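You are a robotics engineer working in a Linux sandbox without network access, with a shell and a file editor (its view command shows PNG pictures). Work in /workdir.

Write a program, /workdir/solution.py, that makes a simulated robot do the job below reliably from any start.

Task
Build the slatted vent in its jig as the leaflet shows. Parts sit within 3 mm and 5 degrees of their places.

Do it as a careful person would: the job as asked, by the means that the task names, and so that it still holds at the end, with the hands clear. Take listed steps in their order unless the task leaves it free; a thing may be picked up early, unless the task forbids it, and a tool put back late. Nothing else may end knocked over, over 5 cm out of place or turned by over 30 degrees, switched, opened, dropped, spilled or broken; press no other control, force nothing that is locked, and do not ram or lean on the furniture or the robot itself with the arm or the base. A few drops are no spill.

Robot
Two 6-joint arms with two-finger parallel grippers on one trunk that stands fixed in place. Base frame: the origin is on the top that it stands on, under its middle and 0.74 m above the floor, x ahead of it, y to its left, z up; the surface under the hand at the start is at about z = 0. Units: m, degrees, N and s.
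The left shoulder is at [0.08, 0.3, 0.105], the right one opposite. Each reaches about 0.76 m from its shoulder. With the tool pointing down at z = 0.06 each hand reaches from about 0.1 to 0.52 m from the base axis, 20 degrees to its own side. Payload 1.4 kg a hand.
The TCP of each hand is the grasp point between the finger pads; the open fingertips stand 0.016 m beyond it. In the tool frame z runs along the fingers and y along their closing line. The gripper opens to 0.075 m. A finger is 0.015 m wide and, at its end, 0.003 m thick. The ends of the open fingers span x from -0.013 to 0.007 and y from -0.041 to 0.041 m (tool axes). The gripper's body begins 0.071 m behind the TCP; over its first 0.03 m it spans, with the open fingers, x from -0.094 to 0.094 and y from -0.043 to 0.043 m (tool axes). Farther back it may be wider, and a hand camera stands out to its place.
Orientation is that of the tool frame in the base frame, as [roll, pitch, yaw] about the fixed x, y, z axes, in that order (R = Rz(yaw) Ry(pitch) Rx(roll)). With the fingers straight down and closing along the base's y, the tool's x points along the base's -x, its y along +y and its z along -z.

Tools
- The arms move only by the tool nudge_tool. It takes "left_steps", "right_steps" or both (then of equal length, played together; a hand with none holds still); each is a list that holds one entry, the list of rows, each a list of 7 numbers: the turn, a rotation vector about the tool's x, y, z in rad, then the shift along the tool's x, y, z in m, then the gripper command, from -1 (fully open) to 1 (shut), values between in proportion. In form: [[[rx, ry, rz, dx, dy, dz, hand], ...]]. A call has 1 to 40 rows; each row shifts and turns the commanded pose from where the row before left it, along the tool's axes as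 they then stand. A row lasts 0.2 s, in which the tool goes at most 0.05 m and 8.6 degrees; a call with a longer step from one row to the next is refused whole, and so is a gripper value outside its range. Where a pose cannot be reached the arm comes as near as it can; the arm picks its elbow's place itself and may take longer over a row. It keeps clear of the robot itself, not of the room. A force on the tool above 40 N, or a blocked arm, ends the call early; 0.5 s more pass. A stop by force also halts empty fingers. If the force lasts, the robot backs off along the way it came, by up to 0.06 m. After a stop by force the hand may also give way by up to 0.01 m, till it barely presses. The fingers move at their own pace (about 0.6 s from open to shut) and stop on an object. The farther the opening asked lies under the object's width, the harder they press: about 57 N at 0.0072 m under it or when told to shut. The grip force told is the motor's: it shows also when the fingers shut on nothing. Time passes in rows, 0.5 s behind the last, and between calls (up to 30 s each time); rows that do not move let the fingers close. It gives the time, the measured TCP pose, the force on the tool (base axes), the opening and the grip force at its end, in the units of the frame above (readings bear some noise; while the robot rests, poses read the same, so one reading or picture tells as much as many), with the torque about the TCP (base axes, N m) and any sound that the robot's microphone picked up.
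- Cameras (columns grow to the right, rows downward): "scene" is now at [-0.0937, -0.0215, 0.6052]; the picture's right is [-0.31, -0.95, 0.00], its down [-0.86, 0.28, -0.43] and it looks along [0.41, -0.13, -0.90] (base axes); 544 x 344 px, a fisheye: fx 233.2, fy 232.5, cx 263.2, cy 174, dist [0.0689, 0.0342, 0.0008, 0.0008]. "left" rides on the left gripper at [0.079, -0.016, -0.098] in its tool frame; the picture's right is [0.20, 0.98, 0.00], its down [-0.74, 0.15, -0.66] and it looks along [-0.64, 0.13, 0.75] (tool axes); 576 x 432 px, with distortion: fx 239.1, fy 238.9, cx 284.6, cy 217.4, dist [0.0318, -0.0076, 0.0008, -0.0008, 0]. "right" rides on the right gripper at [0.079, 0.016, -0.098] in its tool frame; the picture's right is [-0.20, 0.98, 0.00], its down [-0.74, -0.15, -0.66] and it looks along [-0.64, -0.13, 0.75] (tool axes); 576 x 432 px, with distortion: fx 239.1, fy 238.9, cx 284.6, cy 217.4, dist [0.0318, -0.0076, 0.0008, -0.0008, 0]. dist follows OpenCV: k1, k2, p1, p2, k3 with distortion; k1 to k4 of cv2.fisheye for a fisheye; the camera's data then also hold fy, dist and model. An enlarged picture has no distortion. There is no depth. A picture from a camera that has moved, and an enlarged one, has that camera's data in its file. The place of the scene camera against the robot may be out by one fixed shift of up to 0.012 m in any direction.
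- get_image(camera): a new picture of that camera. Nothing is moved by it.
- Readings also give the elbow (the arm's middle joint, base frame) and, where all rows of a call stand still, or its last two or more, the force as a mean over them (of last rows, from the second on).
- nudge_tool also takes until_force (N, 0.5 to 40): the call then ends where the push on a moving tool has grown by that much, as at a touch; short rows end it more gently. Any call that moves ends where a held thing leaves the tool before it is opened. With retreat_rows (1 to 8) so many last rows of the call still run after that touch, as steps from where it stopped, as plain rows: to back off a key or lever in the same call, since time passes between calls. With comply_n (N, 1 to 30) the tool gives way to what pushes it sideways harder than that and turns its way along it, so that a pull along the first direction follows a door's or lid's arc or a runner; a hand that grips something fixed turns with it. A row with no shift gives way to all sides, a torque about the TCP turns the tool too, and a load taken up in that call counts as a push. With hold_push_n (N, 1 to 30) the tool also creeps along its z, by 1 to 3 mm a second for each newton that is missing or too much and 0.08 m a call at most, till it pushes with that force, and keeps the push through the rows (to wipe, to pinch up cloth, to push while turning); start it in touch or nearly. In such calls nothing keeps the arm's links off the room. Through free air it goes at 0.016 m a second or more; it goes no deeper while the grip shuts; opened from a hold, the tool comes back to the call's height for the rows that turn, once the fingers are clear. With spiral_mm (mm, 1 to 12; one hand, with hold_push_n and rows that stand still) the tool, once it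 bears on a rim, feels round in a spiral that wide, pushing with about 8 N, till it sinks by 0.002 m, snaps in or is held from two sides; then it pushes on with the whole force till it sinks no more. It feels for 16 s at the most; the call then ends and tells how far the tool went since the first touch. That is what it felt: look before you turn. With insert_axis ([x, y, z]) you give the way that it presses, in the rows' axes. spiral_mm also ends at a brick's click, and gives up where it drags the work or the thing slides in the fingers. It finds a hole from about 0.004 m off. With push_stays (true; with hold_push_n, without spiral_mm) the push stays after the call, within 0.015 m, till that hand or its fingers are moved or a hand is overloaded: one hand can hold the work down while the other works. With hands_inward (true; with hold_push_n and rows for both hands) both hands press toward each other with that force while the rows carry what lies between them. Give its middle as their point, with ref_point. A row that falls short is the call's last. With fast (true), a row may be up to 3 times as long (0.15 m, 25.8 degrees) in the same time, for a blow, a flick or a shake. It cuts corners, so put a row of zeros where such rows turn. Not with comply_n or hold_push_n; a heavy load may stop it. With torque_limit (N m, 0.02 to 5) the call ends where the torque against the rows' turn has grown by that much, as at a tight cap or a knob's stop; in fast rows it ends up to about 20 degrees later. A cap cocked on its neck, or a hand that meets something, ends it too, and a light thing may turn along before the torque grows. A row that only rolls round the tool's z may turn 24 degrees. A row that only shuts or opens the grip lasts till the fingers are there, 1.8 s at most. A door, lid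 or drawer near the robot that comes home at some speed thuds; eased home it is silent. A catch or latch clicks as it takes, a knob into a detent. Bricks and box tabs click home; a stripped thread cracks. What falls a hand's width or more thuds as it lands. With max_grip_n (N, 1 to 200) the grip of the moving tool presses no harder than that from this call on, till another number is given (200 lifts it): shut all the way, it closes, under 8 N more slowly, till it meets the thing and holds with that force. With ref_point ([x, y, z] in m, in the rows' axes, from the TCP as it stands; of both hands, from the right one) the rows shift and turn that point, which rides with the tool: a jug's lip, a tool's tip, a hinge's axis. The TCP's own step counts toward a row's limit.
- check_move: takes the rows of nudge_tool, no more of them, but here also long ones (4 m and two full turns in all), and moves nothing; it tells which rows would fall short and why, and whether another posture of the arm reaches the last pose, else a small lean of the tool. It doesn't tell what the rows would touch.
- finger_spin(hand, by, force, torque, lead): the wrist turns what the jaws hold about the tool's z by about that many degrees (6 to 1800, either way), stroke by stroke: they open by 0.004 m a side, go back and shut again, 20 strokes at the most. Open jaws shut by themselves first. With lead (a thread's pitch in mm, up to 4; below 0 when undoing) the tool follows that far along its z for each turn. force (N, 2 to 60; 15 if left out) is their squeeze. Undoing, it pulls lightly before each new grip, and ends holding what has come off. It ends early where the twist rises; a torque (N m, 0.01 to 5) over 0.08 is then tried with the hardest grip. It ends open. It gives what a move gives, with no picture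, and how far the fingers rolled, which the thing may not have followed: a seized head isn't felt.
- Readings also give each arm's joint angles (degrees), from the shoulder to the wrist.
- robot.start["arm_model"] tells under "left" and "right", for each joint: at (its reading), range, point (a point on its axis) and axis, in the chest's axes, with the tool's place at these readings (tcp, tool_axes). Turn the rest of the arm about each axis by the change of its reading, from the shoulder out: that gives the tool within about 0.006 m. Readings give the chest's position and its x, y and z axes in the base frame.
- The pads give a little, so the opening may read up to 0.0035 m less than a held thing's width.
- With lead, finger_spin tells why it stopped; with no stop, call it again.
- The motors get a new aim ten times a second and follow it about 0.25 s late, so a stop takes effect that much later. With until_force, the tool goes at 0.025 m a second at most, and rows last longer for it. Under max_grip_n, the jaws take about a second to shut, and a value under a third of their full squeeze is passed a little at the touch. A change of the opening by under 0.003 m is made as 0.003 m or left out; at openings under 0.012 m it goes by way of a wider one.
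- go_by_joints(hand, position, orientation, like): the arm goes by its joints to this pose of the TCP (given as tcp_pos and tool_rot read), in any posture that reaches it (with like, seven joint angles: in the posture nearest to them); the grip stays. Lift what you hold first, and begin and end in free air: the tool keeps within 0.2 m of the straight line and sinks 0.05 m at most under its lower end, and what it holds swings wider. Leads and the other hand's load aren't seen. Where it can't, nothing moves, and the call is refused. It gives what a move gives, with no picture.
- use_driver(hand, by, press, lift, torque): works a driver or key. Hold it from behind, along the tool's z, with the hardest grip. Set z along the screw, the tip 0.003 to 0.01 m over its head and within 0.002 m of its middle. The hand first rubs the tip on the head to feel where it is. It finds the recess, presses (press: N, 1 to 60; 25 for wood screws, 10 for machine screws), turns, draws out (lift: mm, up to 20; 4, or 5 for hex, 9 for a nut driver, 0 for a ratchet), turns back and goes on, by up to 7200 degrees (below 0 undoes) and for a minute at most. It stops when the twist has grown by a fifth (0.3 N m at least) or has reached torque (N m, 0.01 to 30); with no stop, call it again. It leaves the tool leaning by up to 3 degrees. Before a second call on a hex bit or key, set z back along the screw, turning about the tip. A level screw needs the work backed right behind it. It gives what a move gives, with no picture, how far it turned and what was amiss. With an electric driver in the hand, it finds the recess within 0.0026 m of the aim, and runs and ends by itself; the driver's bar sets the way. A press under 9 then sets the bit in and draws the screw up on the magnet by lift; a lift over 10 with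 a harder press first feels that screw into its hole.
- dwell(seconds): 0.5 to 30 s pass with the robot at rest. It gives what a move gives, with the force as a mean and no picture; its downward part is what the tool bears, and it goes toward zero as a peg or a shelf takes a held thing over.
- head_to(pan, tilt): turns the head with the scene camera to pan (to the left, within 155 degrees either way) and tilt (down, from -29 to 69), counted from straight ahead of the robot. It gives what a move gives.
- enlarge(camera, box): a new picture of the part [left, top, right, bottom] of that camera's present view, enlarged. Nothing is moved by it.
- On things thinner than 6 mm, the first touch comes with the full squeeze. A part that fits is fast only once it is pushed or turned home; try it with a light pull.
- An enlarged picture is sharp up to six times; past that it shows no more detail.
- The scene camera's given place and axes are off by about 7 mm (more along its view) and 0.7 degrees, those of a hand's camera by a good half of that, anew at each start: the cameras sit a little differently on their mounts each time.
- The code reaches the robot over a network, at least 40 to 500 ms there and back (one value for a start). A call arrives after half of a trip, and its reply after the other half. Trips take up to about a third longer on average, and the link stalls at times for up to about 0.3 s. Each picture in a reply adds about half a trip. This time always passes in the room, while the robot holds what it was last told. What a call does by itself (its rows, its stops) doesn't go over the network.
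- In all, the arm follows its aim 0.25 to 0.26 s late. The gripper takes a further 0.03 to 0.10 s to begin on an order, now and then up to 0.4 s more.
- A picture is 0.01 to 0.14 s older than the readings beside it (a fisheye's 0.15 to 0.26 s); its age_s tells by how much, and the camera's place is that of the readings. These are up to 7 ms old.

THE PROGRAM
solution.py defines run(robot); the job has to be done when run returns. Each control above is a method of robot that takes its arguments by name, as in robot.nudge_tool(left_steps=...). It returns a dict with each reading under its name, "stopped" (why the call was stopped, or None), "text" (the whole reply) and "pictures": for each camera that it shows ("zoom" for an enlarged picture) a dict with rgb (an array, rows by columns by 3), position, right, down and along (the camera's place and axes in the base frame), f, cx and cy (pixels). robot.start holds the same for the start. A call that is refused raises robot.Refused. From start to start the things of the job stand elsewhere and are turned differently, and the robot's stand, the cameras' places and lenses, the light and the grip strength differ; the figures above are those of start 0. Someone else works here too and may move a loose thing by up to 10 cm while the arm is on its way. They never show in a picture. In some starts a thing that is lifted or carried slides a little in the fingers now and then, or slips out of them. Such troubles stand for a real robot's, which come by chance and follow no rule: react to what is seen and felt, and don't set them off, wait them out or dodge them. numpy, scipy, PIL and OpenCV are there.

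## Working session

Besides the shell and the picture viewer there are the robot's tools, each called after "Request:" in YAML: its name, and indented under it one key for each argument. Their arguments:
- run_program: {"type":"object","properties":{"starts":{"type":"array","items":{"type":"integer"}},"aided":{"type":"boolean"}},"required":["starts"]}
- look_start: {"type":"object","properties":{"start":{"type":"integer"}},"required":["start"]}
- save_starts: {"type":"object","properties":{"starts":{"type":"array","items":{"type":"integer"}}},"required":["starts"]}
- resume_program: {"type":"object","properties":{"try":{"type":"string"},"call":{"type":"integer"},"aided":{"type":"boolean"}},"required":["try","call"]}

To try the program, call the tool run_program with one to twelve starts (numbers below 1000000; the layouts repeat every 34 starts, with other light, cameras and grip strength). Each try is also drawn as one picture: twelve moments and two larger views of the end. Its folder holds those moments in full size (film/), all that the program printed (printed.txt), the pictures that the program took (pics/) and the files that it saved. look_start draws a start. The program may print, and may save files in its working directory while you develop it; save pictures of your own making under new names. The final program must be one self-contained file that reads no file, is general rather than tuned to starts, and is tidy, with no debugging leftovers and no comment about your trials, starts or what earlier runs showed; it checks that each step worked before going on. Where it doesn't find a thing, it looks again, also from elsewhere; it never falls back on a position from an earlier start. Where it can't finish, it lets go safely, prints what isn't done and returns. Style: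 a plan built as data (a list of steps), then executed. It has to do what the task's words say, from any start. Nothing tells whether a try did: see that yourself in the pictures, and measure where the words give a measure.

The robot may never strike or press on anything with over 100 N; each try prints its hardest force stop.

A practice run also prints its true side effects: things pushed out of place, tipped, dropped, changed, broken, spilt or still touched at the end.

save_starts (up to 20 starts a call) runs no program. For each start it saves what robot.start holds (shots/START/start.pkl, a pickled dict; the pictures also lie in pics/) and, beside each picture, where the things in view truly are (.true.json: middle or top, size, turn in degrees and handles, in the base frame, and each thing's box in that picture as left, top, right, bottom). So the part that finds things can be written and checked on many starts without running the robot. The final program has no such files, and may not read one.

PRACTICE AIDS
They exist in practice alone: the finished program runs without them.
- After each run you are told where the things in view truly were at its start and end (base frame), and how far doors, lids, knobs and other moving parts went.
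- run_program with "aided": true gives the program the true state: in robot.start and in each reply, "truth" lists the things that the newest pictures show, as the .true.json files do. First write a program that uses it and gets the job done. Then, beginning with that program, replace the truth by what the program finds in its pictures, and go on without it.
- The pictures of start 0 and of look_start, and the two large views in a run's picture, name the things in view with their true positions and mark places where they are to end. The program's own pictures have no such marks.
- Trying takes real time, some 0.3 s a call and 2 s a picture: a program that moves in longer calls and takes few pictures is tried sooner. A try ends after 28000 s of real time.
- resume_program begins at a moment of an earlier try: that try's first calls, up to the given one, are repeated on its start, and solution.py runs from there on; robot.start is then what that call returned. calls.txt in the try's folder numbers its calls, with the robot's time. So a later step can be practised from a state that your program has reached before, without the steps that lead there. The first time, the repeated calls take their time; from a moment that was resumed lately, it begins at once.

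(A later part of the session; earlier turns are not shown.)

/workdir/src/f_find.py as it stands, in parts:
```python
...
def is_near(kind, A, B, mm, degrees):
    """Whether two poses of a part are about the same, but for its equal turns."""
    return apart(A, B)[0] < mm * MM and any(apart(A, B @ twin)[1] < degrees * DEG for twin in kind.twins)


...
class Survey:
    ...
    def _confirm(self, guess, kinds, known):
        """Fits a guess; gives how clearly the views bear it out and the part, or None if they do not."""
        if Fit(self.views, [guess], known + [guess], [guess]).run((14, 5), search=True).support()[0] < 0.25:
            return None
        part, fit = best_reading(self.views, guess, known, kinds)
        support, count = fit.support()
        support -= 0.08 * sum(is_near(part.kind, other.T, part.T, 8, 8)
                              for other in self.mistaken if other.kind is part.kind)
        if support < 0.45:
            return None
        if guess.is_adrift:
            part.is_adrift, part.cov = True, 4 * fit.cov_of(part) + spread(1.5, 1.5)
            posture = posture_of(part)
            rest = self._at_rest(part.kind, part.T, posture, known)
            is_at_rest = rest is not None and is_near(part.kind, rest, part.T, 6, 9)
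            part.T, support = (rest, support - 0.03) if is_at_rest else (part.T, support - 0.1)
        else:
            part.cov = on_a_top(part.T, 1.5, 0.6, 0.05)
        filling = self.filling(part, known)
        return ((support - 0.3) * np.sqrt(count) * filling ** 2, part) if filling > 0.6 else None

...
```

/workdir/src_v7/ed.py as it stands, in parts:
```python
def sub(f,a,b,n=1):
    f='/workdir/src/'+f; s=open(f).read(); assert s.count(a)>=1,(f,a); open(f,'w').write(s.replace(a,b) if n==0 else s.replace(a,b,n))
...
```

```bash
cd /workdir; cat src/j_do.py
```

```text
# ---------------------------------------------------------------- working a held part into its seat

class Seating:
    """Brings the part that an arm holds from above its seat down into it."""

    GAP = 7 * MM
    # The pushes that are tried in turn: how far beyond home each aims (mm), and what helps it.
    PUSHES = ((2, None), (4, None), (5, "shift"), (6, "wiggle"),
              (5, "shift"), (8, "wiggle"), (7, "shift"), (10, "wiggle"))

    def __init__(self, bench, step, stand):
        self.bench, self.step, self.stand, self.arm, self.part = bench, step, stand, stand.arm, stand.arm.held
        way_out = bench.way_out(step)
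        self.axis, self.slide, self.way_in = unit(way_out), np.linalg.norm(way_out), step.ways_in[0]
        heights = apply(bench.seat(step) @ stand.twin, self.part.shape.corners) @ self.axis
        self.lowest = self.part.shape.corners[heights < heights.min() + 0.3 * MM]

    def underside(self):
        """The corners of the part that go in first, in the tool's frame."""
        return apply(self.part.T, self.lowest)

    def tool(self, way=pose()):
        return self.bench.seat(self.step) @ way @ self.stand.twin @ inv(self.part.T)

    def tool_out(self, out, aside=0):
        return shifted(self.tool(), self.axis * out + aside)

    def entry(self):
        return self.tool(self.way_in[0])

    def look(self):
        self.bench.watch_load(self.arm, apply(self.entry(), self.underside()))

    def still_out(self):
        corners = apply(self.part.T, self.part.shape.corners)
        return (apply(self.arm.tool.T, corners) - apply(self.tool(), corners))[:, 2].max() / self.axis[2]

    def has_entered(self):
        return self.still_out() < self.slide - 2.2 * MM

    def wiggle(self, size, aside=0):
        arm, tool = self.arm, self.tool_out(self.still_out(), aside)
        arm.wiggle(arm.landing(tool, self.underside(), arm.SHOULDER | arm.FINE)[0], size)

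    def enter(self):
        """Sets the part on the mouth of its guides and works it in; tells whether it has entered."""
        arm = self.arm
        arm.go([arm.raised(arm.joints_for(self.entry()), self.GAP)], pace=0.01)
        arm.settle(arm.landing(self.entry(), self.underside(), arm.SHOULDER | arm.FINE)[0], arm.FINE)
        shoulder = arm.aim(self.look, self.entry, self.underside, self.step.kind.play * MM / 2)
        arm.way_back = self.axis
        arm.lower(shoulder + 7 * MM / arm.lever(arm.joints))
        if len(self.way_in) > 1:
            arm.follow([arm.joints_for(self.tool(way)) for way in self.way_in[1:]], pace=0.002)
        self.look()
        for size in (0.7, 1.3):
            if not self.has_entered():
                self.wiggle(size)
                arm.lower(arm.joints[1] + 2 * MM / arm.lever(arm.joints))
                self.look()
        return self.has_entered()

    def aside(self, count, remedy):
        """How far to the side the part is pressed in this push; the later the push, the more firmly."""
        nestle = self.bench.jig.T[:3, :3] @ self.step.nestle * min(1 + count / 2, 2.5)
        along = self.part.world[:3, 0]
        downhill = along * (-np.sign(along[2]) if abs(along[2]) > 0.6 * DEG else (-1) ** (count // 2))
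        shift = downhill * (2.5 * MM + 0.3 * np.linalg.norm(nestle)) * (remedy == "shift")
        return nestle + shift

    def push_home(self):
        """Pushes the part home, or nearly. Where one end hangs, it eases off and shifts the part towards the other."""
        arm, short = self.arm, self.stand.short
        for count, (push, remedy) in enumerate(self.PUSHES):
            aside = self.aside(count, remedy)
            if count and aside.any():
                arm.ease(self.tool_out(min(self.still_out() + 0.7 * MM, self.slide - 3.8 * MM), aside))
            aside *= self.still_out() < self.slide - 2.7 * MM
            arm.follow(arm.line(self.tool_out(short - push * MM, aside)), pace=0.005)
            if remedy == "wiggle":
                self.wiggle(0.7, aside)
            self.look()
            if self.still_out() < 1.2 * short + 2.5 * MM:
                return True
            if self.still_out() > self.slide - 1.4 * MM:
                return False
        return self.still_out() < short + 7.5 * MM

    def back_out(self):
        self.arm.follow(self.arm.line(self.tool_out(self.slide + 3 * MM)), pace=0.004)
        self.arm.way_back = None

    def run(self):
        """Tries up to four times. A part that is only being put aside may then stay where it has come down."""
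        for tries_left, way_in in zip((3, 2, 1, 0), itertools.cycle(self.step.ways_in)):
            self.way_in = way_in
            if (self.enter() and self.push_home()) or not (tries_left or self.step.name in STEPS):
                return
            self.back_out()
        raise Setback(f"the {self.step.name} does not go in")


# ---------------------------------------------------------------- doing the job

class Builder:
    """Carries out the steps of the plan, and sets right what goes wrong."""

    # Places of the left hand from the jig (x, y, z, heading, least lean); the right hand's are their mirror images.
    BEARINGS = ((0, 0.1, 0.17, -20, 18), (0.02, 0.04, 0.12, -70, 18))
    LOOKOUTS = ((0.11, 0.2, 0.12, -90, 0), (-0.04, 0.18, 0.13, -90, 0),
                (0.04, 0.28, 0.13, 0, 0), (-0.03, 0.33, 0.13, 70, 0))
    TURNS_FOR_A_STEP = 20

    def __init__(self, robot):
        self.arms = [Arm(robot, hand) for hand in HANDS]
        self.bench = Bench(robot, self.arms)
        self.planner = Planner(self.bench)
        self.turns = Counter()

    def prepare(self):
        for arm in self.arms:
            arm.calibrate_camera()
            arm.go([arm.raised(arm.joints, 0.1), arm.parked])
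            arm.fall_in_step()
        self.bench.find_jig()
        for arm, place in itertools.product(self.arms, self.BEARINGS):
            self.look_from(arm, *place)
        if self.bench.misses_any():
            self.search()

    # -- getting about

    def travel(self, arm, *goals):
        """Takes the arm to the first of these readings to which it has a clear way."""
        route = next(filter(None, (self.planner.route(arm, goal) for goal in goals)), None)
        if not route:
            raise Setback(f"the {arm.hand} arm has no clear way")
        arm.go(route, pace=0.03 if arm.held else 0.04)

    def withdraw(self, arm, distance):
        """Takes the hand back the way it came in, and a little up."""
        tool = shifted(arm.tool.T, arm.way_back * distance)
        line = arm.line(tool) if room_of(arm.joints_for(tool)) > DEG else [arm.raised(arm.joints, distance)]
        rise = lifted(arm, tool, 0.015, arm.opening, self.planner.obstacles())
        arm.way_back = None
        arm.follow(line + [arm.raised(line[-1], 0.015) if rise is None else rise], pace=0.008)

    def park(self, but=None):
        """Takes the arms out of the way; where one of them hems in the other, it goes first."""
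        for arm, other in itertools.permutations(self.arms):
            if arm is not but and not arm.is_parked:
                if not other.is_parked and not self.planner.route(arm, arm.parked):
                    self.travel(other, other.parked)
                self.travel(arm, arm.parked)
            if arm is not but and not arm.in_step:
                arm.fall_in_step()

    def look_from(self, arm, x, y, z, heading, least_lean):
        """Takes the hand to a place, if it can get there, and looks; tells whether it did."""
        side = np.sign(ARM_BASE[arm.hand][1])
        for lean in range(least_lean, 31, 6):
            tool = pointing_down(apply(self.bench.jig.T, (x, side * y, z)), side * heading, lean)
            joints = arm.joints_for(tool)
            if reach_cost(arm, tool) < np.inf and arm.clearance(joints, arm.opening, self.planner.obstacles()) > 0.01:
                self.park(but=arm)
                self.travel(arm, joints)
                self.bench.look(arm)
                return True
        return False

    def search(self):
        """Looks over the bench with the scene camera and then, while parts are missing, with the hands' cameras."""
        self.park()
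        self.bench.survey()
        for arm, place in itertools.product(self.arms, self.LOOKOUTS):
            if self.bench.misses_any() and self.look_from(arm, *place):
                self.bench.survey_by_hand(arm)

    def approach(self, part, stand, sink=0.0):
        """Steers the fingers by sight to their stand at a part, from above."""
        arm = stand.arm
        tips = FINGERTIP + box(both(0.015), both(stand.opening / 2), [0])

        def tool():
            return tilted(part.world @ stand.hold.tool, stand.tilt)

        def look():
            fit = self.bench.look(arm)
            support, count = fit.support(part)
            if part in self.bench.loose and part.parent is None and count >= 15 and support < 0.3:
                self.bench.forget(part)
                raise Setback(f"the {part.name} is not where it was")
            if self.bench.has_changed:
                raise Setback("a part has been moved")
            if part.is_adrift and clearance_coming_down(arm, tool(), stand.opening, self.planner.obstacles()) < -4 * MM:
                raise Setback(f"the fingers have no room at the {part.name}")
            return fit

        self.park(but=arm)
        arm.asked_opening = stand.opening
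        self.travel(arm, lifted(arm, tool(), LIFT, stand.opening, self.planner.obstacles()))
        self.bench.check_reading(part, look().views)
        arm.go([arm.raised(arm.joints_for(tool()), part.kind.grip_depth * MM + 0.012)])
        shoulder = arm.aim(look, tool, lambda: tips, 1.5 * MM)
        arm.way_back = UP
        for _ in range(3):
            arm.lower(shoulder + sink / arm.lever(arm.joints))
            look()
            shoulder = arm.landing(tool(), tips, arm.SHOULDER)[0][1]
            left = (shoulder - arm.joints[1]) * arm.lever(arm.joints)
            if left > 12 * MM:
                raise Setback(f"something is in the way of the {arm.hand} hand")
            if left < 1.5 * MM - sink:
                break

    @staticmethod
    def close_on(part, stand):
        stand.arm.set_opening(0)
        return -4 * MM < stand.arm.opening - width_in(part.kind, stand.hold.tool) < 2.5 * MM

    @staticmethod
    def let_go(arm, opening):
        """Opens the fingers without strain in the arm."""
        arm.relax()
        arm.set_opening(opening)
        arm.held = None

    # -- the legs of a way

    def pick(self, part, stand):
        arm, is_thin = stand.arm, part.shape.size_in(part.world)[2] < 0.01
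        part.T = part.T @ stand.twin
        self.approach(part, stand, sink=2 * MM * is_thin)
        if not self.close_on(part, stand):
            self.bench.forget(part)
            raise Setback(f"the fingers did not close on the {part.name}")
        self.bench.loose.remove(part)
        self.bench.take(arm, part)
        self.bench.watch_load(arm)
        obstacles, start, top = self.planner.obstacles(), arm.tool.T.copy(), min(LIFT, self.bench.headroom(part))
        rise = [lifted(arm, start, share * top, arm.opening, obstacles) for share in (0.1, 0.2, 0.4, 0.7, 1)]
        arm.follow([joints for joints in rise if joints is not None] or [arm.raised(arm.joints, top)], pace=0.012)
        arm.way_back = None
        self.bench.watch_load(arm)

    def seat(self, step, stand):
        arm, part, bench = stand.arm, stand.arm.held, self.bench
        seating = Seating(bench, step, stand)
        self.park(but=arm)
        self.travel(arm, lifted(arm, seating.entry(), LIFT / 2, arm.opening, self.planner.obstacles()))
        bench.watch_load(arm)
        seating.run()
        self.let_go(arm, stand.opening)
        part.attach(None, spread(1, 1))
        if step.name in STEPS:
            bench.seated[step.name] = part
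        else:
            part.T = bench.seat(step) @ stand.twin
            part.cov, part.was_missed = on_a_top(part.T, 2, 1, 0.05), False
            bench.loose.append(part)
        self.withdraw(arm, (part.kind.grip_depth + 8) * MM)
        if step.name in STEPS:
            bench.check_seated(arm, step)
        else:
            bench.look(arm)

    def hand_over(self, place, giver, stand):
        arm, part, bench = stand.arm, giver.held, self.bench
        hold, clear = stand.twin @ stand.hold.tool, (part.kind.grip_depth + 14) * MM
        self.park(but=giver)
        self.travel(giver, giver.joints_for(place @ inv(part.T)))
        bench.watch_load(giver)
        part.is_adrift, part.cov = True, part.cov + spread_from(part.T, giver.tool.cov) + spread(3, 1.5)
        arm.asked_opening = stand.opening
        stand_offs = [arm.joints_for(drawn_back(part.world @ hold, share * Planner.RUN_UP)) for share in (2, 1.5, 1)]
        self.travel(arm, *[joints for joints in stand_offs if room_of(joints) > 3 * DEG])
        arm.way_back = -arm.tool.T[:3, 2]
        arm.go(arm.line(drawn_back(part.world @ hold, Planner.RUN_UP)), pace=0.012)
        bench.check_reading(part, bench.watch_offer(arm, giver).views)
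        for back in (clear, clear, clear / 2, 0, 0):
            arm.follow(arm.line(drawn_back(part.world @ hold, back)), pace=0.005)
            bench.watch_offer(arm, giver)
        if not self.close_on(part, stand):
            raise Setback(f"the fingers did not close on the {part.name}")
        part.T = part.T @ stand.twin
        bench.take(arm, part)
        arm.way_back, giver.way_back = None, -giver.tool.T[:3, 2]
        self.let_go(giver, giver.opening + 0.02)
        self.withdraw(giver, Planner.RUN_UP)
        bench.watch_load(arm)

    def push(self, part, stand, shift):
        arm, bench = stand.arm, self.bench
        step = next((STEPS[name] for name, seated in bench.seated.items() if seated is part), None)
        self.approach(part, stand)
        arm.follow(arm.line(shifted(arm.tool.T, shift)), pace=0.005)
        if step:
            part.presses += 1
            arm.wiggle(arm.joints, 0.5)
        else:
            part.T, bench.has_changed = shifted(part.T, shift - unit(shift) * 0.01), True
        arm.way_back = unit(2 * UP - unit(shift))
        self.withdraw(arm, 0.025)
        if step:
            bench.check_seated(arm, step)

    def let_down(self, arm):
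        """Lowers the held part till it meets what is beneath it, and leaves it there."""
        obstacles, points = self.planner.obstacles(), apply(arm.held.world, arm.held.shape.points[::5])
        drop = next(drop for drop in np.arange(0, 1, 2 * MM) if obstacles.distances(points - drop * UP).min() <= 0)
        arm.follow(arm.line(shifted(arm.tool.T, -drop * UP)), pace=0.005)
        self.let_go(arm, arm.opening + 10 * MM)
        arm.way_back, self.bench.has_changed = UP, True
        self.withdraw(arm, 0.03)

    def carry_out(self, way):
        actions = {Pick: self.pick, Seat: self.seat, HandOver: self.hand_over, Push: self.push, LetDown: self.let_down}
        try:
            for leg in way.legs:
                actions[type(leg)](*leg)
        except Setback:
            self.planner.distrust(way)
            raise

    # -- after a setback

    def free_hands(self):
        """Draws the hands back, puts down what they hold, and parks them."""
        for arm in self.arms:
            if not arm.is_parked:
                arm.relax()
            if arm.has_load:
                arm.held.is_adrift = False
            else:
                arm.held = None
                arm.set_opening(arm.asked_opening or arm.opening + 10 * MM)
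            if arm.way_back is not None:
                self.withdraw(arm, 0.06 if arm.held else 0.035)
        for arm in self.arms:
            if arm.held:
                self.attempt(self.park, arm)
                self.carry_out(self.planner.way_to_rest(arm))
        self.park()

    def take_stock(self, step):
        """Finds out anew where everything is. Fallen parts are sought first, as they may hide seated ones."""
        self.park()
        self.bench.find_in_seat(step, Bench.CLEARLY_THERE)
        self.search()
        if not self.bench.check_frame():
            self.search()
        self.bench.find_in_seat(step, Bench.CLEARLY_ABSENT / 2)

    def recover(self, step):
        self.free_hands()
        self.take_stock(step)

    # -- the steps

    def undone(self):
        return [step for step in PLAN if not self.bench.is_home(step)]

    def next_step(self):
        return next(iter(self.undone()), None)

    def advance(self, step):
        """Brings a part to the step's seat, or nearer to it."""
        bench, part = self.bench, self.bench.seated.get(step.name)
        if part and part.presses >= 3:
            bench.loose.append(bench.seated.pop(step.name))
            part.presses, part.is_adrift = 0, True
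        if bench.has_changed or bench.missing(step.kind) > 0:
            self.take_stock(step)
        if self.next_step() is step:
            self.carry_out(self.planner.way_for(step))
        if not self.next_step():
            self.park()
            bench.check_frame()

    @staticmethod
    def attempt(action, *arguments):
        """Tells whether the action went through; a refused call or a fit that fails is a setback like any other."""
        try:
            action(*arguments)
            return True
        except Exception as trouble:
            print(f"Setback: {trouble}.")
            return False

    def build(self):
        """Works at the first step that is not done, till all are done or one has had all its turns."""
        while (step := self.next_step()) and self.turns[step.name] < self.TURNS_FOR_A_STEP:
            self.turns[step.name] += 1
            if not self.attempt(self.advance, step):
                any(self.attempt(self.recover, step) for _ in range(3))


def run(robot):
    builder = Builder(robot)
    if builder.attempt(builder.prepare) or builder.bench.jig:
        builder.build()
        any(builder.attempt(builder.free_hands) for _ in range(3))
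    undone = ", ".join(step.name for step in builder.undone())
    print(f"Not done: {undone}." if undone else "The vent is built.")
```

```bash
cd /workdir; cat src/i_grip.py; cat src/g_plan.py
```

```text
# ---------------------------------------------------------------- holds

# A hold gives the tool's pose in the part's frame, and the part's equal turns with which it may be used.
# A stand is how an arm takes or gives up a hold at one place: with which of those turns, with what tilt
# and opening of the hand, and how far short of home.
Hold = namedtuple("Hold", "cost tool twins")
Stand = namedtuple("Stand", "cost arm hold twin tilt opening short")
LIFT = 0.075
TILTS = (0, 4, -4, 8, -8, 12, -12)


def cheapest(options, count=None):
    return sorted(filter(None, options), key=lambda option: option.cost)[:count]


def width_in(kind, tool):
    """How wide a part is between the fingers of a tool at this pose in the part's frame."""
    return kind.shape.size_in(inv(tool))[1]


def upright_twins(kind):
    return [twin for twin in kind.twins if twin[2, 2] > 0.9]


def hold_from_above(top, depth, offset, heading, lean):
    height = top - depth + 5.6 * MM * abs(np.sin(lean * DEG))
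    return pointing_down((offset, 0, height), heading, lean) @ pose(-FINGERTIP)


def holds(kind):
    """The holds in which a part can be seated: upright, by its faces."""
    twins = upright_twins(kind)
    headings = (0, 180) if len(twins) == 1 else (0,)
    return cheapest(Hold(abs(offset) / 25 + abs(lean) / 20,
                         hold_from_above(kind.shape.high[2], kind.grip_depth * MM, offset * MM, heading, lean), twins)
                    for offset, lean, heading in itertools.product(kind.grip_offsets, kind.leans, headings))


def resting_holds(part):
    """The holds of a part from above, however it rests."""
    posture = posture_of(part)
    length, _, height = part.shape.size_in(posture)
    depth, reach = min(height - 2.4 * MM, 16 * MM), min(length / 2 - 7 * MM, 0.1)
    offsets = np.linspace(-0.9, 0.9, 7) * reach
    return cheapest(Hold(abs(offset) / 0.06 + abs(lean) / 20,
                         inv(posture) @ hold_from_above(height / 2, depth, offset, heading, lean), [pose()])
                    for offset, lean, heading in itertools.product(offsets, (0, 15, -15, 30), (0, 180)))


def tilted(tool, degrees):
    """The tool, tipped to one side about its fingertips."""
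    return tool @ pose(FINGERTIP) @ rot("x", degrees) @ pose(-FINGERTIP)


def drawn_back(tool, distance):
    return tool @ pose((0, 0, -distance))


def reach_cost(arm, tool):
    room = room_of(arm.joints_for(tool)) / DEG
    return np.inf if room < 2.5 else max(0.0, 10 - room) / 5


def clearance_cost(clearance):
    return np.inf if clearance < 0 else max(0.0, 1 - clearance / (4 * MM))


def sight_cost(arm, tool, height, obstacles):
    """The cost of things that hide from the hand's camera the point that much above the fingertips."""
    ray = np.linspace(apply(tool, FINGERTIP) + height * UP, (tool @ arm.camera.T)[:3, 3], 20)
    return 1.5 * (obstacles.distances(ray).min() < 0)


def clearance_coming_down(arm, tool, opening, obstacles):
    joints = arm.joints_for(tool)
    return min(arm.clearance(arm.raised(joints, height), opening, obstacles) for height in (0, 0.015, 0.03))


def lifted(arm, tool, height, opening, obstacles):
    """Readings that hold the tool that much higher (leaning out if it must), with a clear way there; or None."""
    start = arm.joints_for(tool)
    for share in (0, 0.2, 0.4, 0.6, 0.8, 1):
        straight = arm.joints_for(shifted(tool, (0, 0, (1 - share) * height)))
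        way = np.linspace(arm.raised(straight, share * height), start, 6)[:max(1, int(height / 0.022))]
        if (room_of(straight) >= min(room_of(start), 6 * DEG) - DEG
                and all(arm.clearance(joints, opening, obstacles) >= 0 for joints in way)):
            return way[0]
    return None


# ---------------------------------------------------------------- ways

# A way brings a part to its seat, or nearer to it. Its legs are done in turn.
Way = namedtuple("Way", "cost legs")
Pick = namedtuple("Pick", "part stand")
Seat = namedtuple("Seat", "step stand")
HandOver = namedtuple("HandOver", "place giver stand")
Push = namedtuple("Push", "part stand shift")
LetDown = namedtuple("LetDown", "arm")
NO_WAY = Way(9.0, [])


class Planner:
    """Chooses the part, the hands and the holds for a step, and the routes through the air."""

    TUCKED = np.array([0, -10, 85, 82, 0, 0]) * DEG
    RUN_UP = 0.06

    def __init__(self, bench):
        self.bench = bench
        self.failed = []

    def obstacles(self, without=None):
        return Obstacles(self.bench.things(but=without))

    def distrust(self, way):
        """Makes the holds of a way that has failed less welcome."""
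        self.failed += [leg.stand for leg in way.legs[:1] if not isinstance(leg, LetDown)]

    def _doubt(self, arm, hold):
        return 0.7 * sum(stand.arm is arm and np.allclose(stand.hold.tool, hold.tool) for stand in self.failed)

    def way_for(self, step):
        """What to do next for a step. Fallen parts come first: those in the way, then those that it can use."""
        for arm in self.bench.arms:
            if arm.held:
                return (arm.held.kind is step.kind and self.way_from_hand(step, arm)) or self.way_to_rest(arm)
        if step.name in self.bench.seated:
            return self.way_to_press(step)
        home = self.bench.seat(step)
        room = Obstacles([Part(step.kind, home), Part(step.kind, shifted(home, self.bench.way_out(step)))])
        for part in self.bench.loose:
            if part.is_adrift and part.kind is not step.kind and room.distances(
                    apply(part.world, part.shape.points), floor=False).min() < 5 * MM:
                for take in cheapest(self._takes(part, resting_holds(part), 1), 1):
                    return Way(take.cost, [Pick(part, take)])
        parts = [part for part in self.bench.loose if part.kind is step.kind]
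        for group in ([part for part in parts if part.is_adrift], [part for part in parts if not part.is_adrift]):
            upright = [part for part in group if posture_of(part)[2, 2] > 0.9]
            way = self.straight_way(step, upright)
            if way.cost > 4:
                way = self.way_by_spot(step, upright, way.cost - 2 if way.legs else way.cost) or way
            if not way.legs:
                way = self.way_by_both_hands(step, group) or way
            if way.cost > 5:
                way = self.way_to_ease(group) or way
            if way.legs:
                return way
        self.bench.doubt(parts)
        raise Setback(f"no hand can bring the {step.name} to its place")

    # -- stands

    def stand_at(self, arm, kind, T, hold, obstacles, budget, tilts=TILTS):
        """The best stand for this hold of a part that rests at T, or None."""
        best, base = None, hold.cost + self._doubt(arm, hold)
        for stand in cheapest(Stand(base + abs(tilt) / 4 + reach_cost(arm, tilted(T @ twin @ hold.tool, tilt)),
                                    arm, hold, twin, tilt, None, 0)
                              for twin, tilt in itertools.product(hold.twins, tilts) if base + abs(tilt) / 4 < budget):
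            if stand.cost >= budget:
                break
            tool = tilted(T @ stand.twin @ hold.tool, stand.tilt)
            sight = sight_cost(arm, tool, 0.028, obstacles)
            for spare, extra in ((20 * MM, 0), (13 * MM, 0.3)):
                opening = width_in(kind, hold.tool) + spare
                cost = stand.cost + sight + extra + clearance_cost(clearance_coming_down(arm, tool, opening, obstacles))
                if cost < budget and lifted(arm, tool, LIFT, opening, obstacles) is not None:
                    best, budget = stand._replace(cost=cost, opening=opening), cost
        return best

    def stand_in_seat(self, arm, step, hold, obstacles, budget):
        """The best stand for bringing the step's part to its seat in this hold, or None."""
        home, way_out = self.bench.seat(step), self.bench.way_out(step)
        opening = max(width_in(step.kind, hold.tool) + 10 * MM, 14 * MM)
        best = None
        for twin in hold.twins if hold.cost < budget else []:
            tool = home @ twin @ hold.tool
            entry = home @ step.ways_in[0][0] @ twin @ hold.tool
            reach = hold.cost + max(reach_cost(arm, tool), reach_cost(arm, shifted(entry, (0, 0, 0.01))))
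            for short in np.arange(0, 0.6 * np.linalg.norm(way_out), 2 * MM):
                if reach + short / 0.01 >= budget:
                    break
                joints = arm.joints_for(shifted(tool, unit(way_out) * short))
                cost = reach + short / 0.01 + clearance_cost(arm.clearance(joints, opening, obstacles) + MM)
                if cost < budget and lifted(arm, entry, LIFT / 2, opening, obstacles) is not None:
                    best, budget = Stand(cost, arm, hold, twin, 0, opening, short), cost
        return best

    def stand_to_touch(self, part, points, obstacles):
        """The best stand for leading the shut fingertips through these points, or None."""
        leans, sides = (0, 15, -15, 30, 40), (0, 15, -15, 30, -30, 40, -40)
        options = [(abs(lean) / 20 + abs(side) / 20, arm,
                    [pointing_down(point, heading, lean, side) @ pose(-FINGERTIP) for point in points])
                   for arm, heading, lean, side in itertools.product(self.bench.arms, range(0, 360, 15), leans, sides)]
        best, budget = None, 6
        for cost, arm, tools in sorted(options, key=lambda option: option[0]):
            if cost < budget:
                cost += reach_cost(arm, tools[0]) + reach_cost(arm, tools[-1])
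            if cost < budget:
                cost += clearance_cost(min([clearance_coming_down(arm, tools[0], 0, self.obstacles())]
                                           + [arm.clearance(arm.joints_for(tool), 0, obstacles) for tool in tools[1:]]))
            if cost < budget and lifted(arm, tools[0], LIFT, 0, obstacles) is not None:
                best, budget = Stand(cost, arm, Hold(0, inv(part.world) @ tools[0], []), pose(), 0, 0, 0), cost
        return best

    def _takes(self, part, choice, count, without=None):
        """For each arm, the best few stands for taking a part where it rests."""
        obstacles, tilts = self.obstacles(without), TILTS if part.parent is None else (0,)
        return [stand for arm in self.bench.arms for stand in cheapest(
            (self.stand_at(arm, part.kind, part.world, hold, obstacles, 6, tilts) for hold in choice), count)]

    # -- ways with one hand

    def straight_way(self, step, parts):
        """Takes one of the parts straight to the step's seat."""
        best = NO_WAY
        for part in parts:
            obstacles, others = self.obstacles(), self.obstacles(without=part)
            for hold, arm in itertools.product(holds(step.kind), self.bench.arms):
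                change = 0.4 * arm.is_parked - hold.cost
                take = self.stand_at(arm, step.kind, part.world, hold, obstacles, best.cost - 0.4 * arm.is_parked,
                                     TILTS if part.parent is None else (0,))
                give = take and self.stand_in_seat(arm, step, hold, others, best.cost - take.cost - change)
                if give:
                    best = Way(take.cost + give.cost + change, [Pick(part, take), Seat(step, give)])
        return best

    def _spots(self, part, posture, jig_too):
        """Free poses for the part on the bench (and amid the jig), with their distances; the nearest first."""
        jig, (length, width, height), found = self.bench.jig.T, part.shape.size_in(posture), []
        on_jig = jig @ pose((0, 0, JIG_TOP * MM))
        on_bench = [pose((x, jig[1, 3] + y, 0))
                    for x, y in itertools.product(np.arange(0.13, 0.52, 0.025), np.arange(-0.5, 0.55, 0.05))]
        arms = [Body("arm", LINK_SHAPES[0], pose(base)) for base in ARM_BASE.values()]
        around = Obstacles(self.bench.things(but=part) + arms)
        fallen = Obstacles([other for other in self.bench.loose if other.is_adrift and other is not part])
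        outline = box(np.linspace(*both(length / 2), 24), both(width / 2), [0])
        midway = (jig[:2, 3] + part.world[:2, 3]) / 2
        for place, yaw in itertools.product([on_jig] * jig_too + on_bench, range(0, 360, 15)):
            T, foot = place @ rot("z", yaw), 0.016 if place is on_jig else 0.003
            column = np.vstack([apply(T, outline) + UP * z for z in (foot, SHELF_UNDERSIDE)])
            if around.distances(column, floor=False).min() > 0.015 and fallen.distances(column, False).min() > 0.028:
                found.append((np.linalg.norm(T[:2, 3] - midway), shifted(T, UP * height / 2) @ posture))
        return sorted(found, key=lambda entry: entry[0])

    def _putting_down(self, kind, T, drop=6 * MM):
        return interim_step(kind, inv(self.bench.jig.T) @ T, drop)

    def way_by_spot(self, step, parts, budget):
        """Sets a part down where a second hold can take it to the seat; or None."""
        kind, best = step.kind, None
        for part in parts if kind not in (SLAT, DOWEL) else []:
            others = self.obstacles(without=part)
            lasts = cheapest((self.stand_in_seat(arm, step, hold, others, 3)
                              for hold, arm in itertools.product(holds(kind)[:16], self.bench.arms)), 3)
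            takes = cheapest(self._takes(part, holds(kind), 4), 4)
            for distance, T in self._spots(part, pose(), True) if takes and lasts else []:
                for take, last in itertools.product(takes, lasts):
                    cost = (0.3 * take.cost - take.hold.cost + last.cost - last.hold.cost
                            + 3 * distance + 0.3 * (take.arm is not last.arm))
                    left = budget - cost
                    give = self.stand_at(take.arm, kind, T, take.hold, others, left - last.hold.cost, (0,))
                    again = give and self.stand_at(last.arm, kind, T, last.hold, others, left - give.cost, (0,))
                    if again:
                        budget = cost + give.cost + again.cost
                        best = Way(max(budget, take.cost), [Pick(part, take), Seat(self._putting_down(kind, T), give)])
        return best

    def way_to_rest(self, arm):
        """Puts what an arm holds into a free place of its holder, on a free spot, or else straight down."""
        part, obstacles, hold = arm.held, self.obstacles(), Hold(0, inv(arm.held.T), [pose()])
        posture = min(all_postures(part.kind), key=lambda posture: (posture @ hold.tool)[2, 2])
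        steps = [self._putting_down(part.kind, T) for _, T in self._spots(part, posture, False)]
        if posture[2, 2] > 0.9:
            steps = [self._putting_down(part.kind, T, 12 * MM) for T in self.bench.free_places(part.kind)] + steps
            hold = hold._replace(twins=upright_twins(part.kind))
        gives = ((step, self.stand_in_seat(arm, step, hold, obstacles, budget))
                 for budget, step in itertools.product((2, 6), steps))
        for step, give in itertools.islice((entry for entry in gives if entry[1]), 12):
            entry = self.bench.seat(step) @ step.ways_in[0][0] @ give.twin @ hold.tool
            if self.route(arm, lifted(arm, entry, LIFT / 2, arm.opening, obstacles)):
                return Way(give.cost, [Seat(step, give)])
        return Way(NO_WAY.cost, [LetDown(arm)])

    def way_to_press(self, step):
        """Presses on a seated part where it stands out most."""
        part, axis = self.bench.seated[step.name], unit(self.bench.way_out(step))
        along = part.world[:3, 0] * np.sign(part.world[:3, 0] @ axis)
        top = part.world[:3, 3] + axis * part.shape.high[2]
        for share in (0.6, 0.4, 0):
            point = top + along * share * (part.shape.high[0] - 5 * MM) + 5 * MM * UP
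            stand = self.stand_to_touch(part, [point, point - axis * part.stand_out], self.obstacles(without=part))
            if stand:
                shift = self.bench.jig.T[:3, :3] @ step.nestle * 2.5 - axis * (part.stand_out + 4 * MM) - 5 * MM * UP
                return Way(stand.cost, [Push(part, stand, shift)])
        raise Setback(f"no hand can press the {step.name} home")

    def way_to_ease(self, parts):
        """Makes one of the parts, which are hard to take, easier to take; or None."""
        options = []
        for part in parts:
            now = self._hardness(part)
            if now > 2:
                options += [*self._rakes(part, now - 0.5), *self._clearings(part, now - 0.5)]
        return next(iter(cheapest(options)), None)

    def _hardness(self, part, without=None):
        choice = holds(part.kind) if posture_of(part)[2, 2] > 0.9 else resting_holds(part)
        return min((take.cost for take in self._takes(part, choice, 1, without)), default=NO_WAY.cost)

    def _rakes(self, part, budget):
        """Ways that push a part over the bench, to where it is easier to take."""
        posture, T, others = posture_of(part), part.T, self.obstacles(without=part)
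        rest, size = part.world @ inv(posture), part.shape.size_in(posture)
        for angle, length in itertools.product(range(0, 360, 45), (0.045, 0.09)) if part.parent is None else []:
            local = rot("z", angle)[:3, 0]
            way, half = unit(rest[:3, :3] @ local * (1, 1, 0)), 0.5 / np.abs(local / size).max()
            swept = np.vstack([apply(T, part.shape.points[::5]) + way * far
                               for far in np.arange(0.01, length + 0.012, 0.01)])
            if others.distances(swept + 3 * MM * UP, floor=False).min() < 0:
                continue
            part.T = shifted(T, way * length)
            after, part.T = self._hardness(part) + 10 * length + 0.3 * (angle % 180 != 90), T
            for gap in (0.012, 0.018) if after < budget else []:
                start = rest[:3, 3] - way * (half + gap) + UP * (min(6 * MM, 0.55 * size[2]) - size[2] / 2)
                if stand := self.stand_to_touch(part, np.linspace(start, start + way * (gap + length), 4), others):
                    yield Way(after + stand.cost / 2, [Push(part, stand, way * (gap + length))])

    def _clearings(self, part, budget):
        """Ways that take up a neighbour which keeps the fingers from a part."""
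        for other in self.bench.loose:
            gap = Obstacles([part]).distances(apply(other.world, other.shape.points), floor=False).min()
            if other is not part and other.parent is None and gap < 0.025:
                after = self._hardness(part, without=other) + 1
                for take in self._takes(other, resting_holds(other), 1) if after < budget else []:
                    yield Way(after + take.cost / 2, [Pick(other, take)])

    # -- ways with both hands

    def way_by_both_hands(self, step, parts):
        """Takes a part as it lies and passes it to the other hand, if possible in a hold fit for the seat; or None."""
        pairs = []
        for part in parts:
            others = self.obstacles(without=part)
            lasts = [self.stand_in_seat(arm, step, hold, others, 5) or Stand(hold.cost + 5, arm, hold, pose(), 0, 0, 0)
                     for hold, arm in itertools.product(holds(step.kind)[:24], self.bench.arms)]
            pairs += [(take, last, [Pick(part, take)])
                      for take, last in itertools.product(self._takes(part, resting_holds(part), 24), lasts)]
        return self._passing(step.kind, pairs)

    def way_from_hand(self, step, arm):
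        """Seats the part that an arm holds, or passes it to a hand that can; or None."""
        obstacles, hold = self.obstacles(), Hold(0, inv(arm.held.T), upright_twins(step.kind))
        give = self.stand_in_seat(arm, step, hold, obstacles, 5)
        if give:
            return Way(give.cost, [Seat(step, give)])
        first = Stand(0, arm, hold, pose(), 0, arm.opening + 0.02, 0)
        lasts = cheapest(self.stand_in_seat(other, step, hold, obstacles, 5)
                         for hold, other in itertools.product(holds(step.kind), self.bench.arms))
        return self._passing(step.kind, [(first, last, []) for last in lasts])

    def _passing(self, kind, pairs):
        """The way through the cheapest pair of stands in which a part can pass from one hand to the other, or None."""
        pairs = sorted((pair for pair in pairs if pair[0].arm is not pair[1].arm),
                       key=lambda pair: pair[0].cost + pair[1].cost)
        for (first, last, legs), twin in itertools.product(pairs[:600], kind.twins[::1 + len(kind.twins) // 24]):
            stand = last._replace(twin=twin, opening=width_in(kind, last.hold.tool) + 22 * MM)
            place = self._meeting_place(kind, first, stand) if self._hands_fit(first, stand) else None
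            if place is not None:
                return Way(first.cost, legs + [HandOver(place, first.arm, stand)])
        return None

    @staticmethod
    def _hands_fit(first, second):
        """Whether two hands keep clear of each other while one comes up to a part and the other leaves it."""
        for away, near in ((0, 0), (0, 0.02), (0.02, 0), (0, 0.045), (0.045, 0)):
            T = inv(drawn_back(first.hold.tool, away)) @ drawn_back(second.twin @ second.hold.tool, near)
            if (first.arm.gap_to(second.arm, T, first.opening, second.opening) < 6 * MM
                    or second.arm.gap_to(first.arm, inv(T), second.opening, first.opening) < 6 * MM):
                return False
        return True

    def _meeting_place(self, kind, *stands):
        """A pose of the part in the air at which both hands, each from its own side, reach it with ease; or None.

        The second hand should see the part against the bench rather than against the wooden wall behind it.
        """
        obstacles, options = self.obstacles(), []
        for yaw, pitch, roll in itertools.product(range(0, 360, 30), range(-60, 61, 30), range(0, 360, 15)):
            R = rot("z", yaw) @ rot("y", pitch) @ rot("x", roll)
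            tools = [(stand.arm, R @ stand.twin @ stand.hold.tool) for stand in stands]
            if all(tool[2, 2] < 0.1 and tool[1, 2] * ARM_BASE[arm.hand][1] < 0 for arm, tool in tools):
                ahead, _, upward = (tools[1][1] @ stands[1].arm.camera.T)[:3, 2]
                for place in ((0.26, 0, 0.2), (0.34, 0, 0.17)):
                    ends = [(arm, arm.joints_for(drawn_back(shifted(tool, place), back)))
                            for arm, tool in tools for back in (0, self.RUN_UP)]
                    room = min(room_of(joints) for _, joints in ends) / DEG
                    if room > 8:
                        cost = max(0, 16 - room) / 12 + upward + 0.5 * max(0, ahead)
                        options.append((cost, shifted(R, place), ends))
        for _, T, ends in sorted(options, key=lambda option: option[0]):
            if (obstacles.distances(apply(T, kind.shape.points[::5])).min() > 0.02
                    and all(arm.clearance(joints, 0.06, obstacles) > 0.012 for arm, joints in ends)):
                return T
        return None

    # -- routes

    def route(self, arm, goal):
        """Readings that lead clear of everything to the goal, or None. From beneath a shelf it first draws back."""
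        if goal is None:
            return None
        other = [body for each in self.bench.arms if each is not arm for body in each.bodies + [each.held] if body]
        obstacles = Obstacles(self.bench.things() + other)
        load = apply(arm.held.T, arm.held.shape.points[::5]) if arm.held else None

        def clearance(joints):
            gap = arm.clearance(joints, arm.opening, obstacles)
            if load is not None:
                points = apply(arm.pose_at(joints), load)
                gap = min(gap, obstacles.distances(points).min() - 3 * MM, arm.gap_to_itself(joints, points) - 5 * MM)
            return gap

        def tucked(joints, share):
            return joints + share * (self.TUCKED - joints) * [0, 1, 1, 1, 1, 0]

        ends = [(arm.pose_at(joints)[:3, 3], clearance(joints)) for joints in (arm.joints, goal)]
        starts = [arm.joints] + [arm.joints_for(shifted(arm.tool.T, (-back, 0, 0))) for back in (0.04, 0.08, 0.13)]
        starts = [start for start in starts if room_of(start) > 0] or starts[:1]
        tucks = sorted(itertools.product((0, 0.15, 0.35, 0.6, 1), repeat=2), key=sum)
        least, best = -8 * MM, None
        for start, (first, last) in itertools.product(starts, tucks):
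            path, worst = [arm.joints, start, tucked(start, first), tucked(goal, last), goal], 0.0
            for joints in (joints for a, b in zip(path, path[1:])
                           for joints in np.linspace(a, b, int(np.abs(b - a).max() / (2.5 * DEG)) + 2)[1:]):
                place = arm.pose_at(joints)[:3, 3]
                need = min(0.015, *(gap - 2 * MM + 0.2 * np.linalg.norm(place - end) for end, gap in ends))
                worst = min(worst, clearance(joints) - need)
                if worst <= least:
                    break
            if worst > least:
                least, best = worst, path[1:]
            if least == 0:
                break
        return best


# ---------------------------------------------------------------- the plan

# A step seats one part; its figures are in the jig's axes, in mm and degrees.
#   home     the part's place
#   way_out  leads from there to where the part first meets its guides
#   ways_in  to be tried in turn: shifts and tilts from home at which the part is set on and then worked in
#   nestle   the side to which it is held while it goes home, so as to leave room for later parts
#   anchors  points on earlier parts that take it
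Step = namedtuple("Step", "name kind home way_out ways_in nestle anchors")
LEVEL = (0, 0, 0)


def step(name, kind, place, facing, way_out, anchors=(), ways_in=None, nestle=(0, 0, 0)):
    poses = [[inv(facing) @ step_pose(np.r_[np.array(shift) * MM, np.array(tilt) * DEG]) @ facing
              for shift, tilt in way] for way in ways_in or [[(way_out, LEVEL)]]]
    return Step(name, kind, pose(np.array(place) * MM) @ facing, np.array(way_out) * MM, poses, np.array(nestle) * MM,
                [(host, np.array(point) * MM) for host, point in anchors])


ALONG, ACROSS, SLANT = rot("z", -90), pose(), rot("x", 45)
SIDES = {"near": -1, "far": 1}
ENDS = {"left": 1, "right": -1}
UP_THE_SLANT = unit((0, -1, 1))
STEEP, GENTLE = (-1.5, -7, 0), (-1.5, -4, 0)
CORNER_FIRST = [[((-0.8, -2.5, 10.7), STEEP), ((-7, -2, 7), STEEP), ((-6, 2.5, 5.5), STEEP), ((-2.5, 1.5, -2), LEVEL)],
                [((0, -2.5, 10.4), GENTLE), ((-4, 2, 6), GENTLE), ((-1.5, 1.5, -2), LEVEL)]]
DOWN_THE_SLANT = [[(UP_THE_SLANT * SLAT_SLIDE, LEVEL), (UP_THE_SLANT * (SLAT_SLIDE - 12), LEVEL)]]


def on_jambs(y):
    return [(f"{side} jamb", (sign * JAMB_X, y, FRAME_TOP)) for side, sign in SIDES.items()]


def on_dowels(sides, ends):
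    return [(f"{side} {end} dowel", (SIDES[side] * JAMB_X, ENDS[end] * DOWEL_Y, FRAME_TOP + 11))
            for side in sides for end in ends]


PLAN = (
    [step(kind.name, kind, (sign * JAMB_X, 0, 35), ALONG, (0, 0, JIG_TOP - GROOVE_FLOOR), ways_in=CORNER_FIRST)
     for kind, sign in ((NEAR_JAMB, -1), (FAR_JAMB, 1))]
    + [step(f"{end} end board", BOARD, (0, sign * BOARD_Y, 35), ACROSS, (0, 0, 46), on_jambs(sign * BOARD_Y))
       for end, sign in ENDS.items()]
    + [step(f"slat {k + 1}", SLAT, (0, mouth + 19.7, 38.3), SLANT, UP_THE_SLANT * SLAT_SLIDE, on_jambs(mouth),
            ways_in=DOWN_THE_SLANT) for k, mouth in enumerate(SLAT_MOUTHS)]
    + [step(f"{side} {end} dowel", DOWEL, (x * JAMB_X, y * DOWEL_Y, FRAME_TOP + 19 - DOWEL_SLIDE), ACROSS,
            (0, 0, DOWEL_SLIDE), [(f"{side} jamb", (x * JAMB_X, y * DOWEL_Y, FRAME_TOP))])
       for end, y in ENDS.items() for side, x in SIDES.items()]
    + [step(f"{side} long facing", LONG_FACING, (sign * JAMB_X, 0, FRAME_TOP + 6), ALONG, (0, 0, 38 - DOWEL_SLIDE),
            on_dowels([side], ENDS), nestle=(sign * 2, 0, 0)) for side, sign in SIDES.items()]
    + [step(f"{end} short facing", SHORT_FACING, (0, sign * DOWEL_Y, FRAME_TOP + 6), ACROSS, (0, 0, 32 - DOWEL_SLIDE),
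            on_dowels(SIDES, [end]), nestle=(0, sign * 3, 0)) for end, sign in ENDS.items()])
STEPS = {entry.name: entry for entry in PLAN}


def interim_step(kind, home, drop):
    """A step that lets a part down by `drop` into a place outside the frame."""
    above = inv(home) @ shifted(home, drop * UP)
    return Step(f"{kind.name} to be put aside", kind, home, drop * UP, [[above]], np.zeros(3), [])
```

```bash
cd /workdir; cat > /tmp/e1.py <<'EOF'
exec(open('/workdir/src/ed.py').read())
sub('f_find.py',"""            is_at_rest = rest is not None and is_near(part.kind, rest, part.T, 6, 9)
""","""            is_at_rest = rest is not None and is_near(part.kind, rest, part.T, 20 if rest[2, 3] > part.T[2, 3] else 6, 9)
""")
EOF
cat src/ed.py; python3 /tmp/e1.py; awk 'length>120' src/f_find.py; cat src/dev.py | head -70
```

```text
def sub(f,a,b,n=1):
    f='/workdir/src/'+f; s=open(f).read(); assert s.count(a)>=1,(f,a); open(f,'w').write(s.replace(a,b) if n==0 else s.replace(a,b,n))
def between(f,a,b,new):
    f='/workdir/src/'+f; s=open(f).read(); i=s.index(a); j=s.index(b,i) if b else len(s); open(f,'w').write(s[:i]+new+s[j:])
            is_at_rest = rest is not None and is_near(part.kind, rest, part.T, 20 if rest[2, 3] > part.T[2, 3] else 6, 9)
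import glob,pickle,json,sys,time,os
for f in sorted(glob.glob('/workdir/src/[a-z]_*.py')):
    exec(compile(open(f).read(),f,'exec'),globals())
sys.path.insert(0,'/workdir/src')
from mont import mont
np.set_printoptions(precision=2,suppress=True,linewidth=200)
def draw(fit,view,scale=1,label=''):
    im=np.clip(view.rgb,0,255).astype(np.uint8)[:,:,::-1].copy()
    if scale!=1: im=cv2.resize(im,None,fx=scale,fy=scale,interpolation=cv2.INTER_CUBIC)
    for e in fit.edges:
        if e.view is not view: continue
        px=project(view.lens,apply(inv(view.camera.world)@e.body.world,e.points)); s=e.support()
        for p,q in zip(px,s):
            cv2.circle(im,tuple(np.rint(((p+0.5)*scale-0.5)*16).astype(int)),16,(0,255,0) if q>0.3 else (0,0,255),-1,cv2.LINE_AA,4)
    cv2.putText(im,label,(5,15),0,0.5,(0,255,255),1)
    return im
def s6(d): return '[%6.2f %6.2f %6.2f | %5.2f %5.2f %5.2f]'%(*(d[:3]*1e3),*(d[3:]/DEG))
def rectify(view,T,xs,ys,ppm=8):
    X,Y=np.meshgrid(np.arange(xs[0],xs[1],1/ppm),np.arange(ys[1],ys[0],-1/ppm))
    P=np.stack([X,Y,0*X],-1)*MM
    px=project(view.lens,apply(inv(view.camera.world)@T,P))
    im=(np.clip(sample(view.rgb,px),0,255)*view.inside(px)[...,None]).astype(np.uint8)[:,:,::-1].copy()
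    for x in range(int(np.ceil(xs[0])),int(xs[1])):
        u=int((x-xs[0])*ppm); cv2.line(im,(u,0),(u,10 if x%5==0 else 4),(255,255,255),1)
        if x%10==0: cv2.putText(im,str(x),(u-10,24),0,0.4,(255,255,255),1)
    for y in range(int(np.ceil(ys[0])),int(ys[1])):
        v=int((ys[1]-y)*ppm); cv2.line(im,(0,v),(10 if y%5==0 else 4,v),(255,255,255),1)
        if y%10==0: cv2.putText(im,str(y),(12,v+4),0,0.4,(255,255,255),1)
    return im
from PIL import Image
def picture(png):
    d=json.load(open(png[:-4]+'.json')); d={k:(np.array(v) if isinstance(v,list) else v) for k,v in d.items()}
    d['rgb']=np.array(Image.open(png).convert('RGB')); return d
def run_pics(run):
    return [f for f in sorted(glob.glob(glob.glob(f'/workdir/runs/{run}')[0]+'/pics/*.png'),key=lambda f:int(os.path.basename(f).split('_')[0])) if not os.path.basename(f).startswith('000')]
class Replay:
    """serves a run's pictures in order from the k-th on"""
    def __init__(s,run,k=0): s.files=run_pics(run); s.k=k; s.start=None
    def _next(s):
        f=s.files[s.k]; s.k+=1; return {'pictures':{os.path.basename(f)[:-4].split('_')[1]:picture(f)}}
    def get_image(s,**k): return s._next()
    def enlarge(s,**k): return s._next()
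    def head_to(s,**k): pass
    def dwell(s,**k): pass
def registry(robot):
    g=globals(); R={k:v for k,v in g.items() if isinstance(v,(type,Shape,Kind,Holder))}
    for k in KIT: R['shape '+k.name]=k.shape
    for h in (RACK,BLOCK): R['shape '+h.name]=h.shape
    for nm,L in (('SH',SHELVES),('ST',STAND),('LK',LINK_SHAPES),('FL',FINGERS['left']),('FR',FINGERS['right'])):
        for i,v in enumerate(L): R[nm+str(i)]=v
    R['robot']=robot; R['Refused']=RuntimeError; return R
def load(name,robot=None):
    R=registry(robot)
    class U(pickle.Unpickler):
        def persistent_load(s,k): return R[k]
    return U(open(name,'rb')).load()
def pic_index(run,call):
    """index in run_pics of the picture of that call"""
    n=[int(l.split()[0]) for l in open(glob.glob(f'/workdir/runs/{run}')[0]+'/calls.txt') if l.split()[-1] in('get_image','enlarge')]
    return n.index(call)
def wire(im,view,shape,T,col=(0,255,255),scale=1):
    for s in shape.solids:
        for a,b,*_ in s.edges:
            p=view.pixels_of(apply(T,np.array([a,b])))
            cv2.line(im,*[tuple(np.rint(((q+.5)*scale-.5)*16).astype(int).tolist()) for q in p],col,1,cv2.LINE_AA,4)
```

```bash
cd /workdir; cat > /tmp/e1.py <<'EOF'
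exec(open('/workdir/src/ed.py').read())
sub('f_find.py',"""            is_at_rest = rest is not None and is_near(part.kind, rest, part.T, 20 if rest[2, 3] > part.T[2, 3] else 6, 9)
""","""            has_sunk = rest is not None and rest[2, 3] > part.T[2, 3]
            is_at_rest = rest is not None and is_near(part.kind, rest, part.T, 20 if has_sunk else 6, 9)
""")
EOF
python3 /tmp/e1.py; time (python3 /tmp/j8.py 0 >/tmp/a0 2>&1 & python3 /tmp/j8.py 1 >/tmp/a1 2>&1; wait); cat /tmp/a0 /tmp/a1 | sort > /tmp/fall_after.txt; diff /tmp/fall_before.txt /tmp/fall_after.txt
```

```text
28c28
< 029_start38 111 far jamb missing 1 ['5mm/2deg KIND']
---
> 029_start38 111 far jamb missing 0 ['5mm/2deg KIND', '39mm/5deg KIND BAD']
42c42
< 029_start58 134 far jamb missing 0 ['23mm/90deg BAD']
---
> 029_start58 134 far jamb missing 0 ['1mm/0deg']
real	4m14.463s
user	8m7.298s
sys	0m0.961s
```

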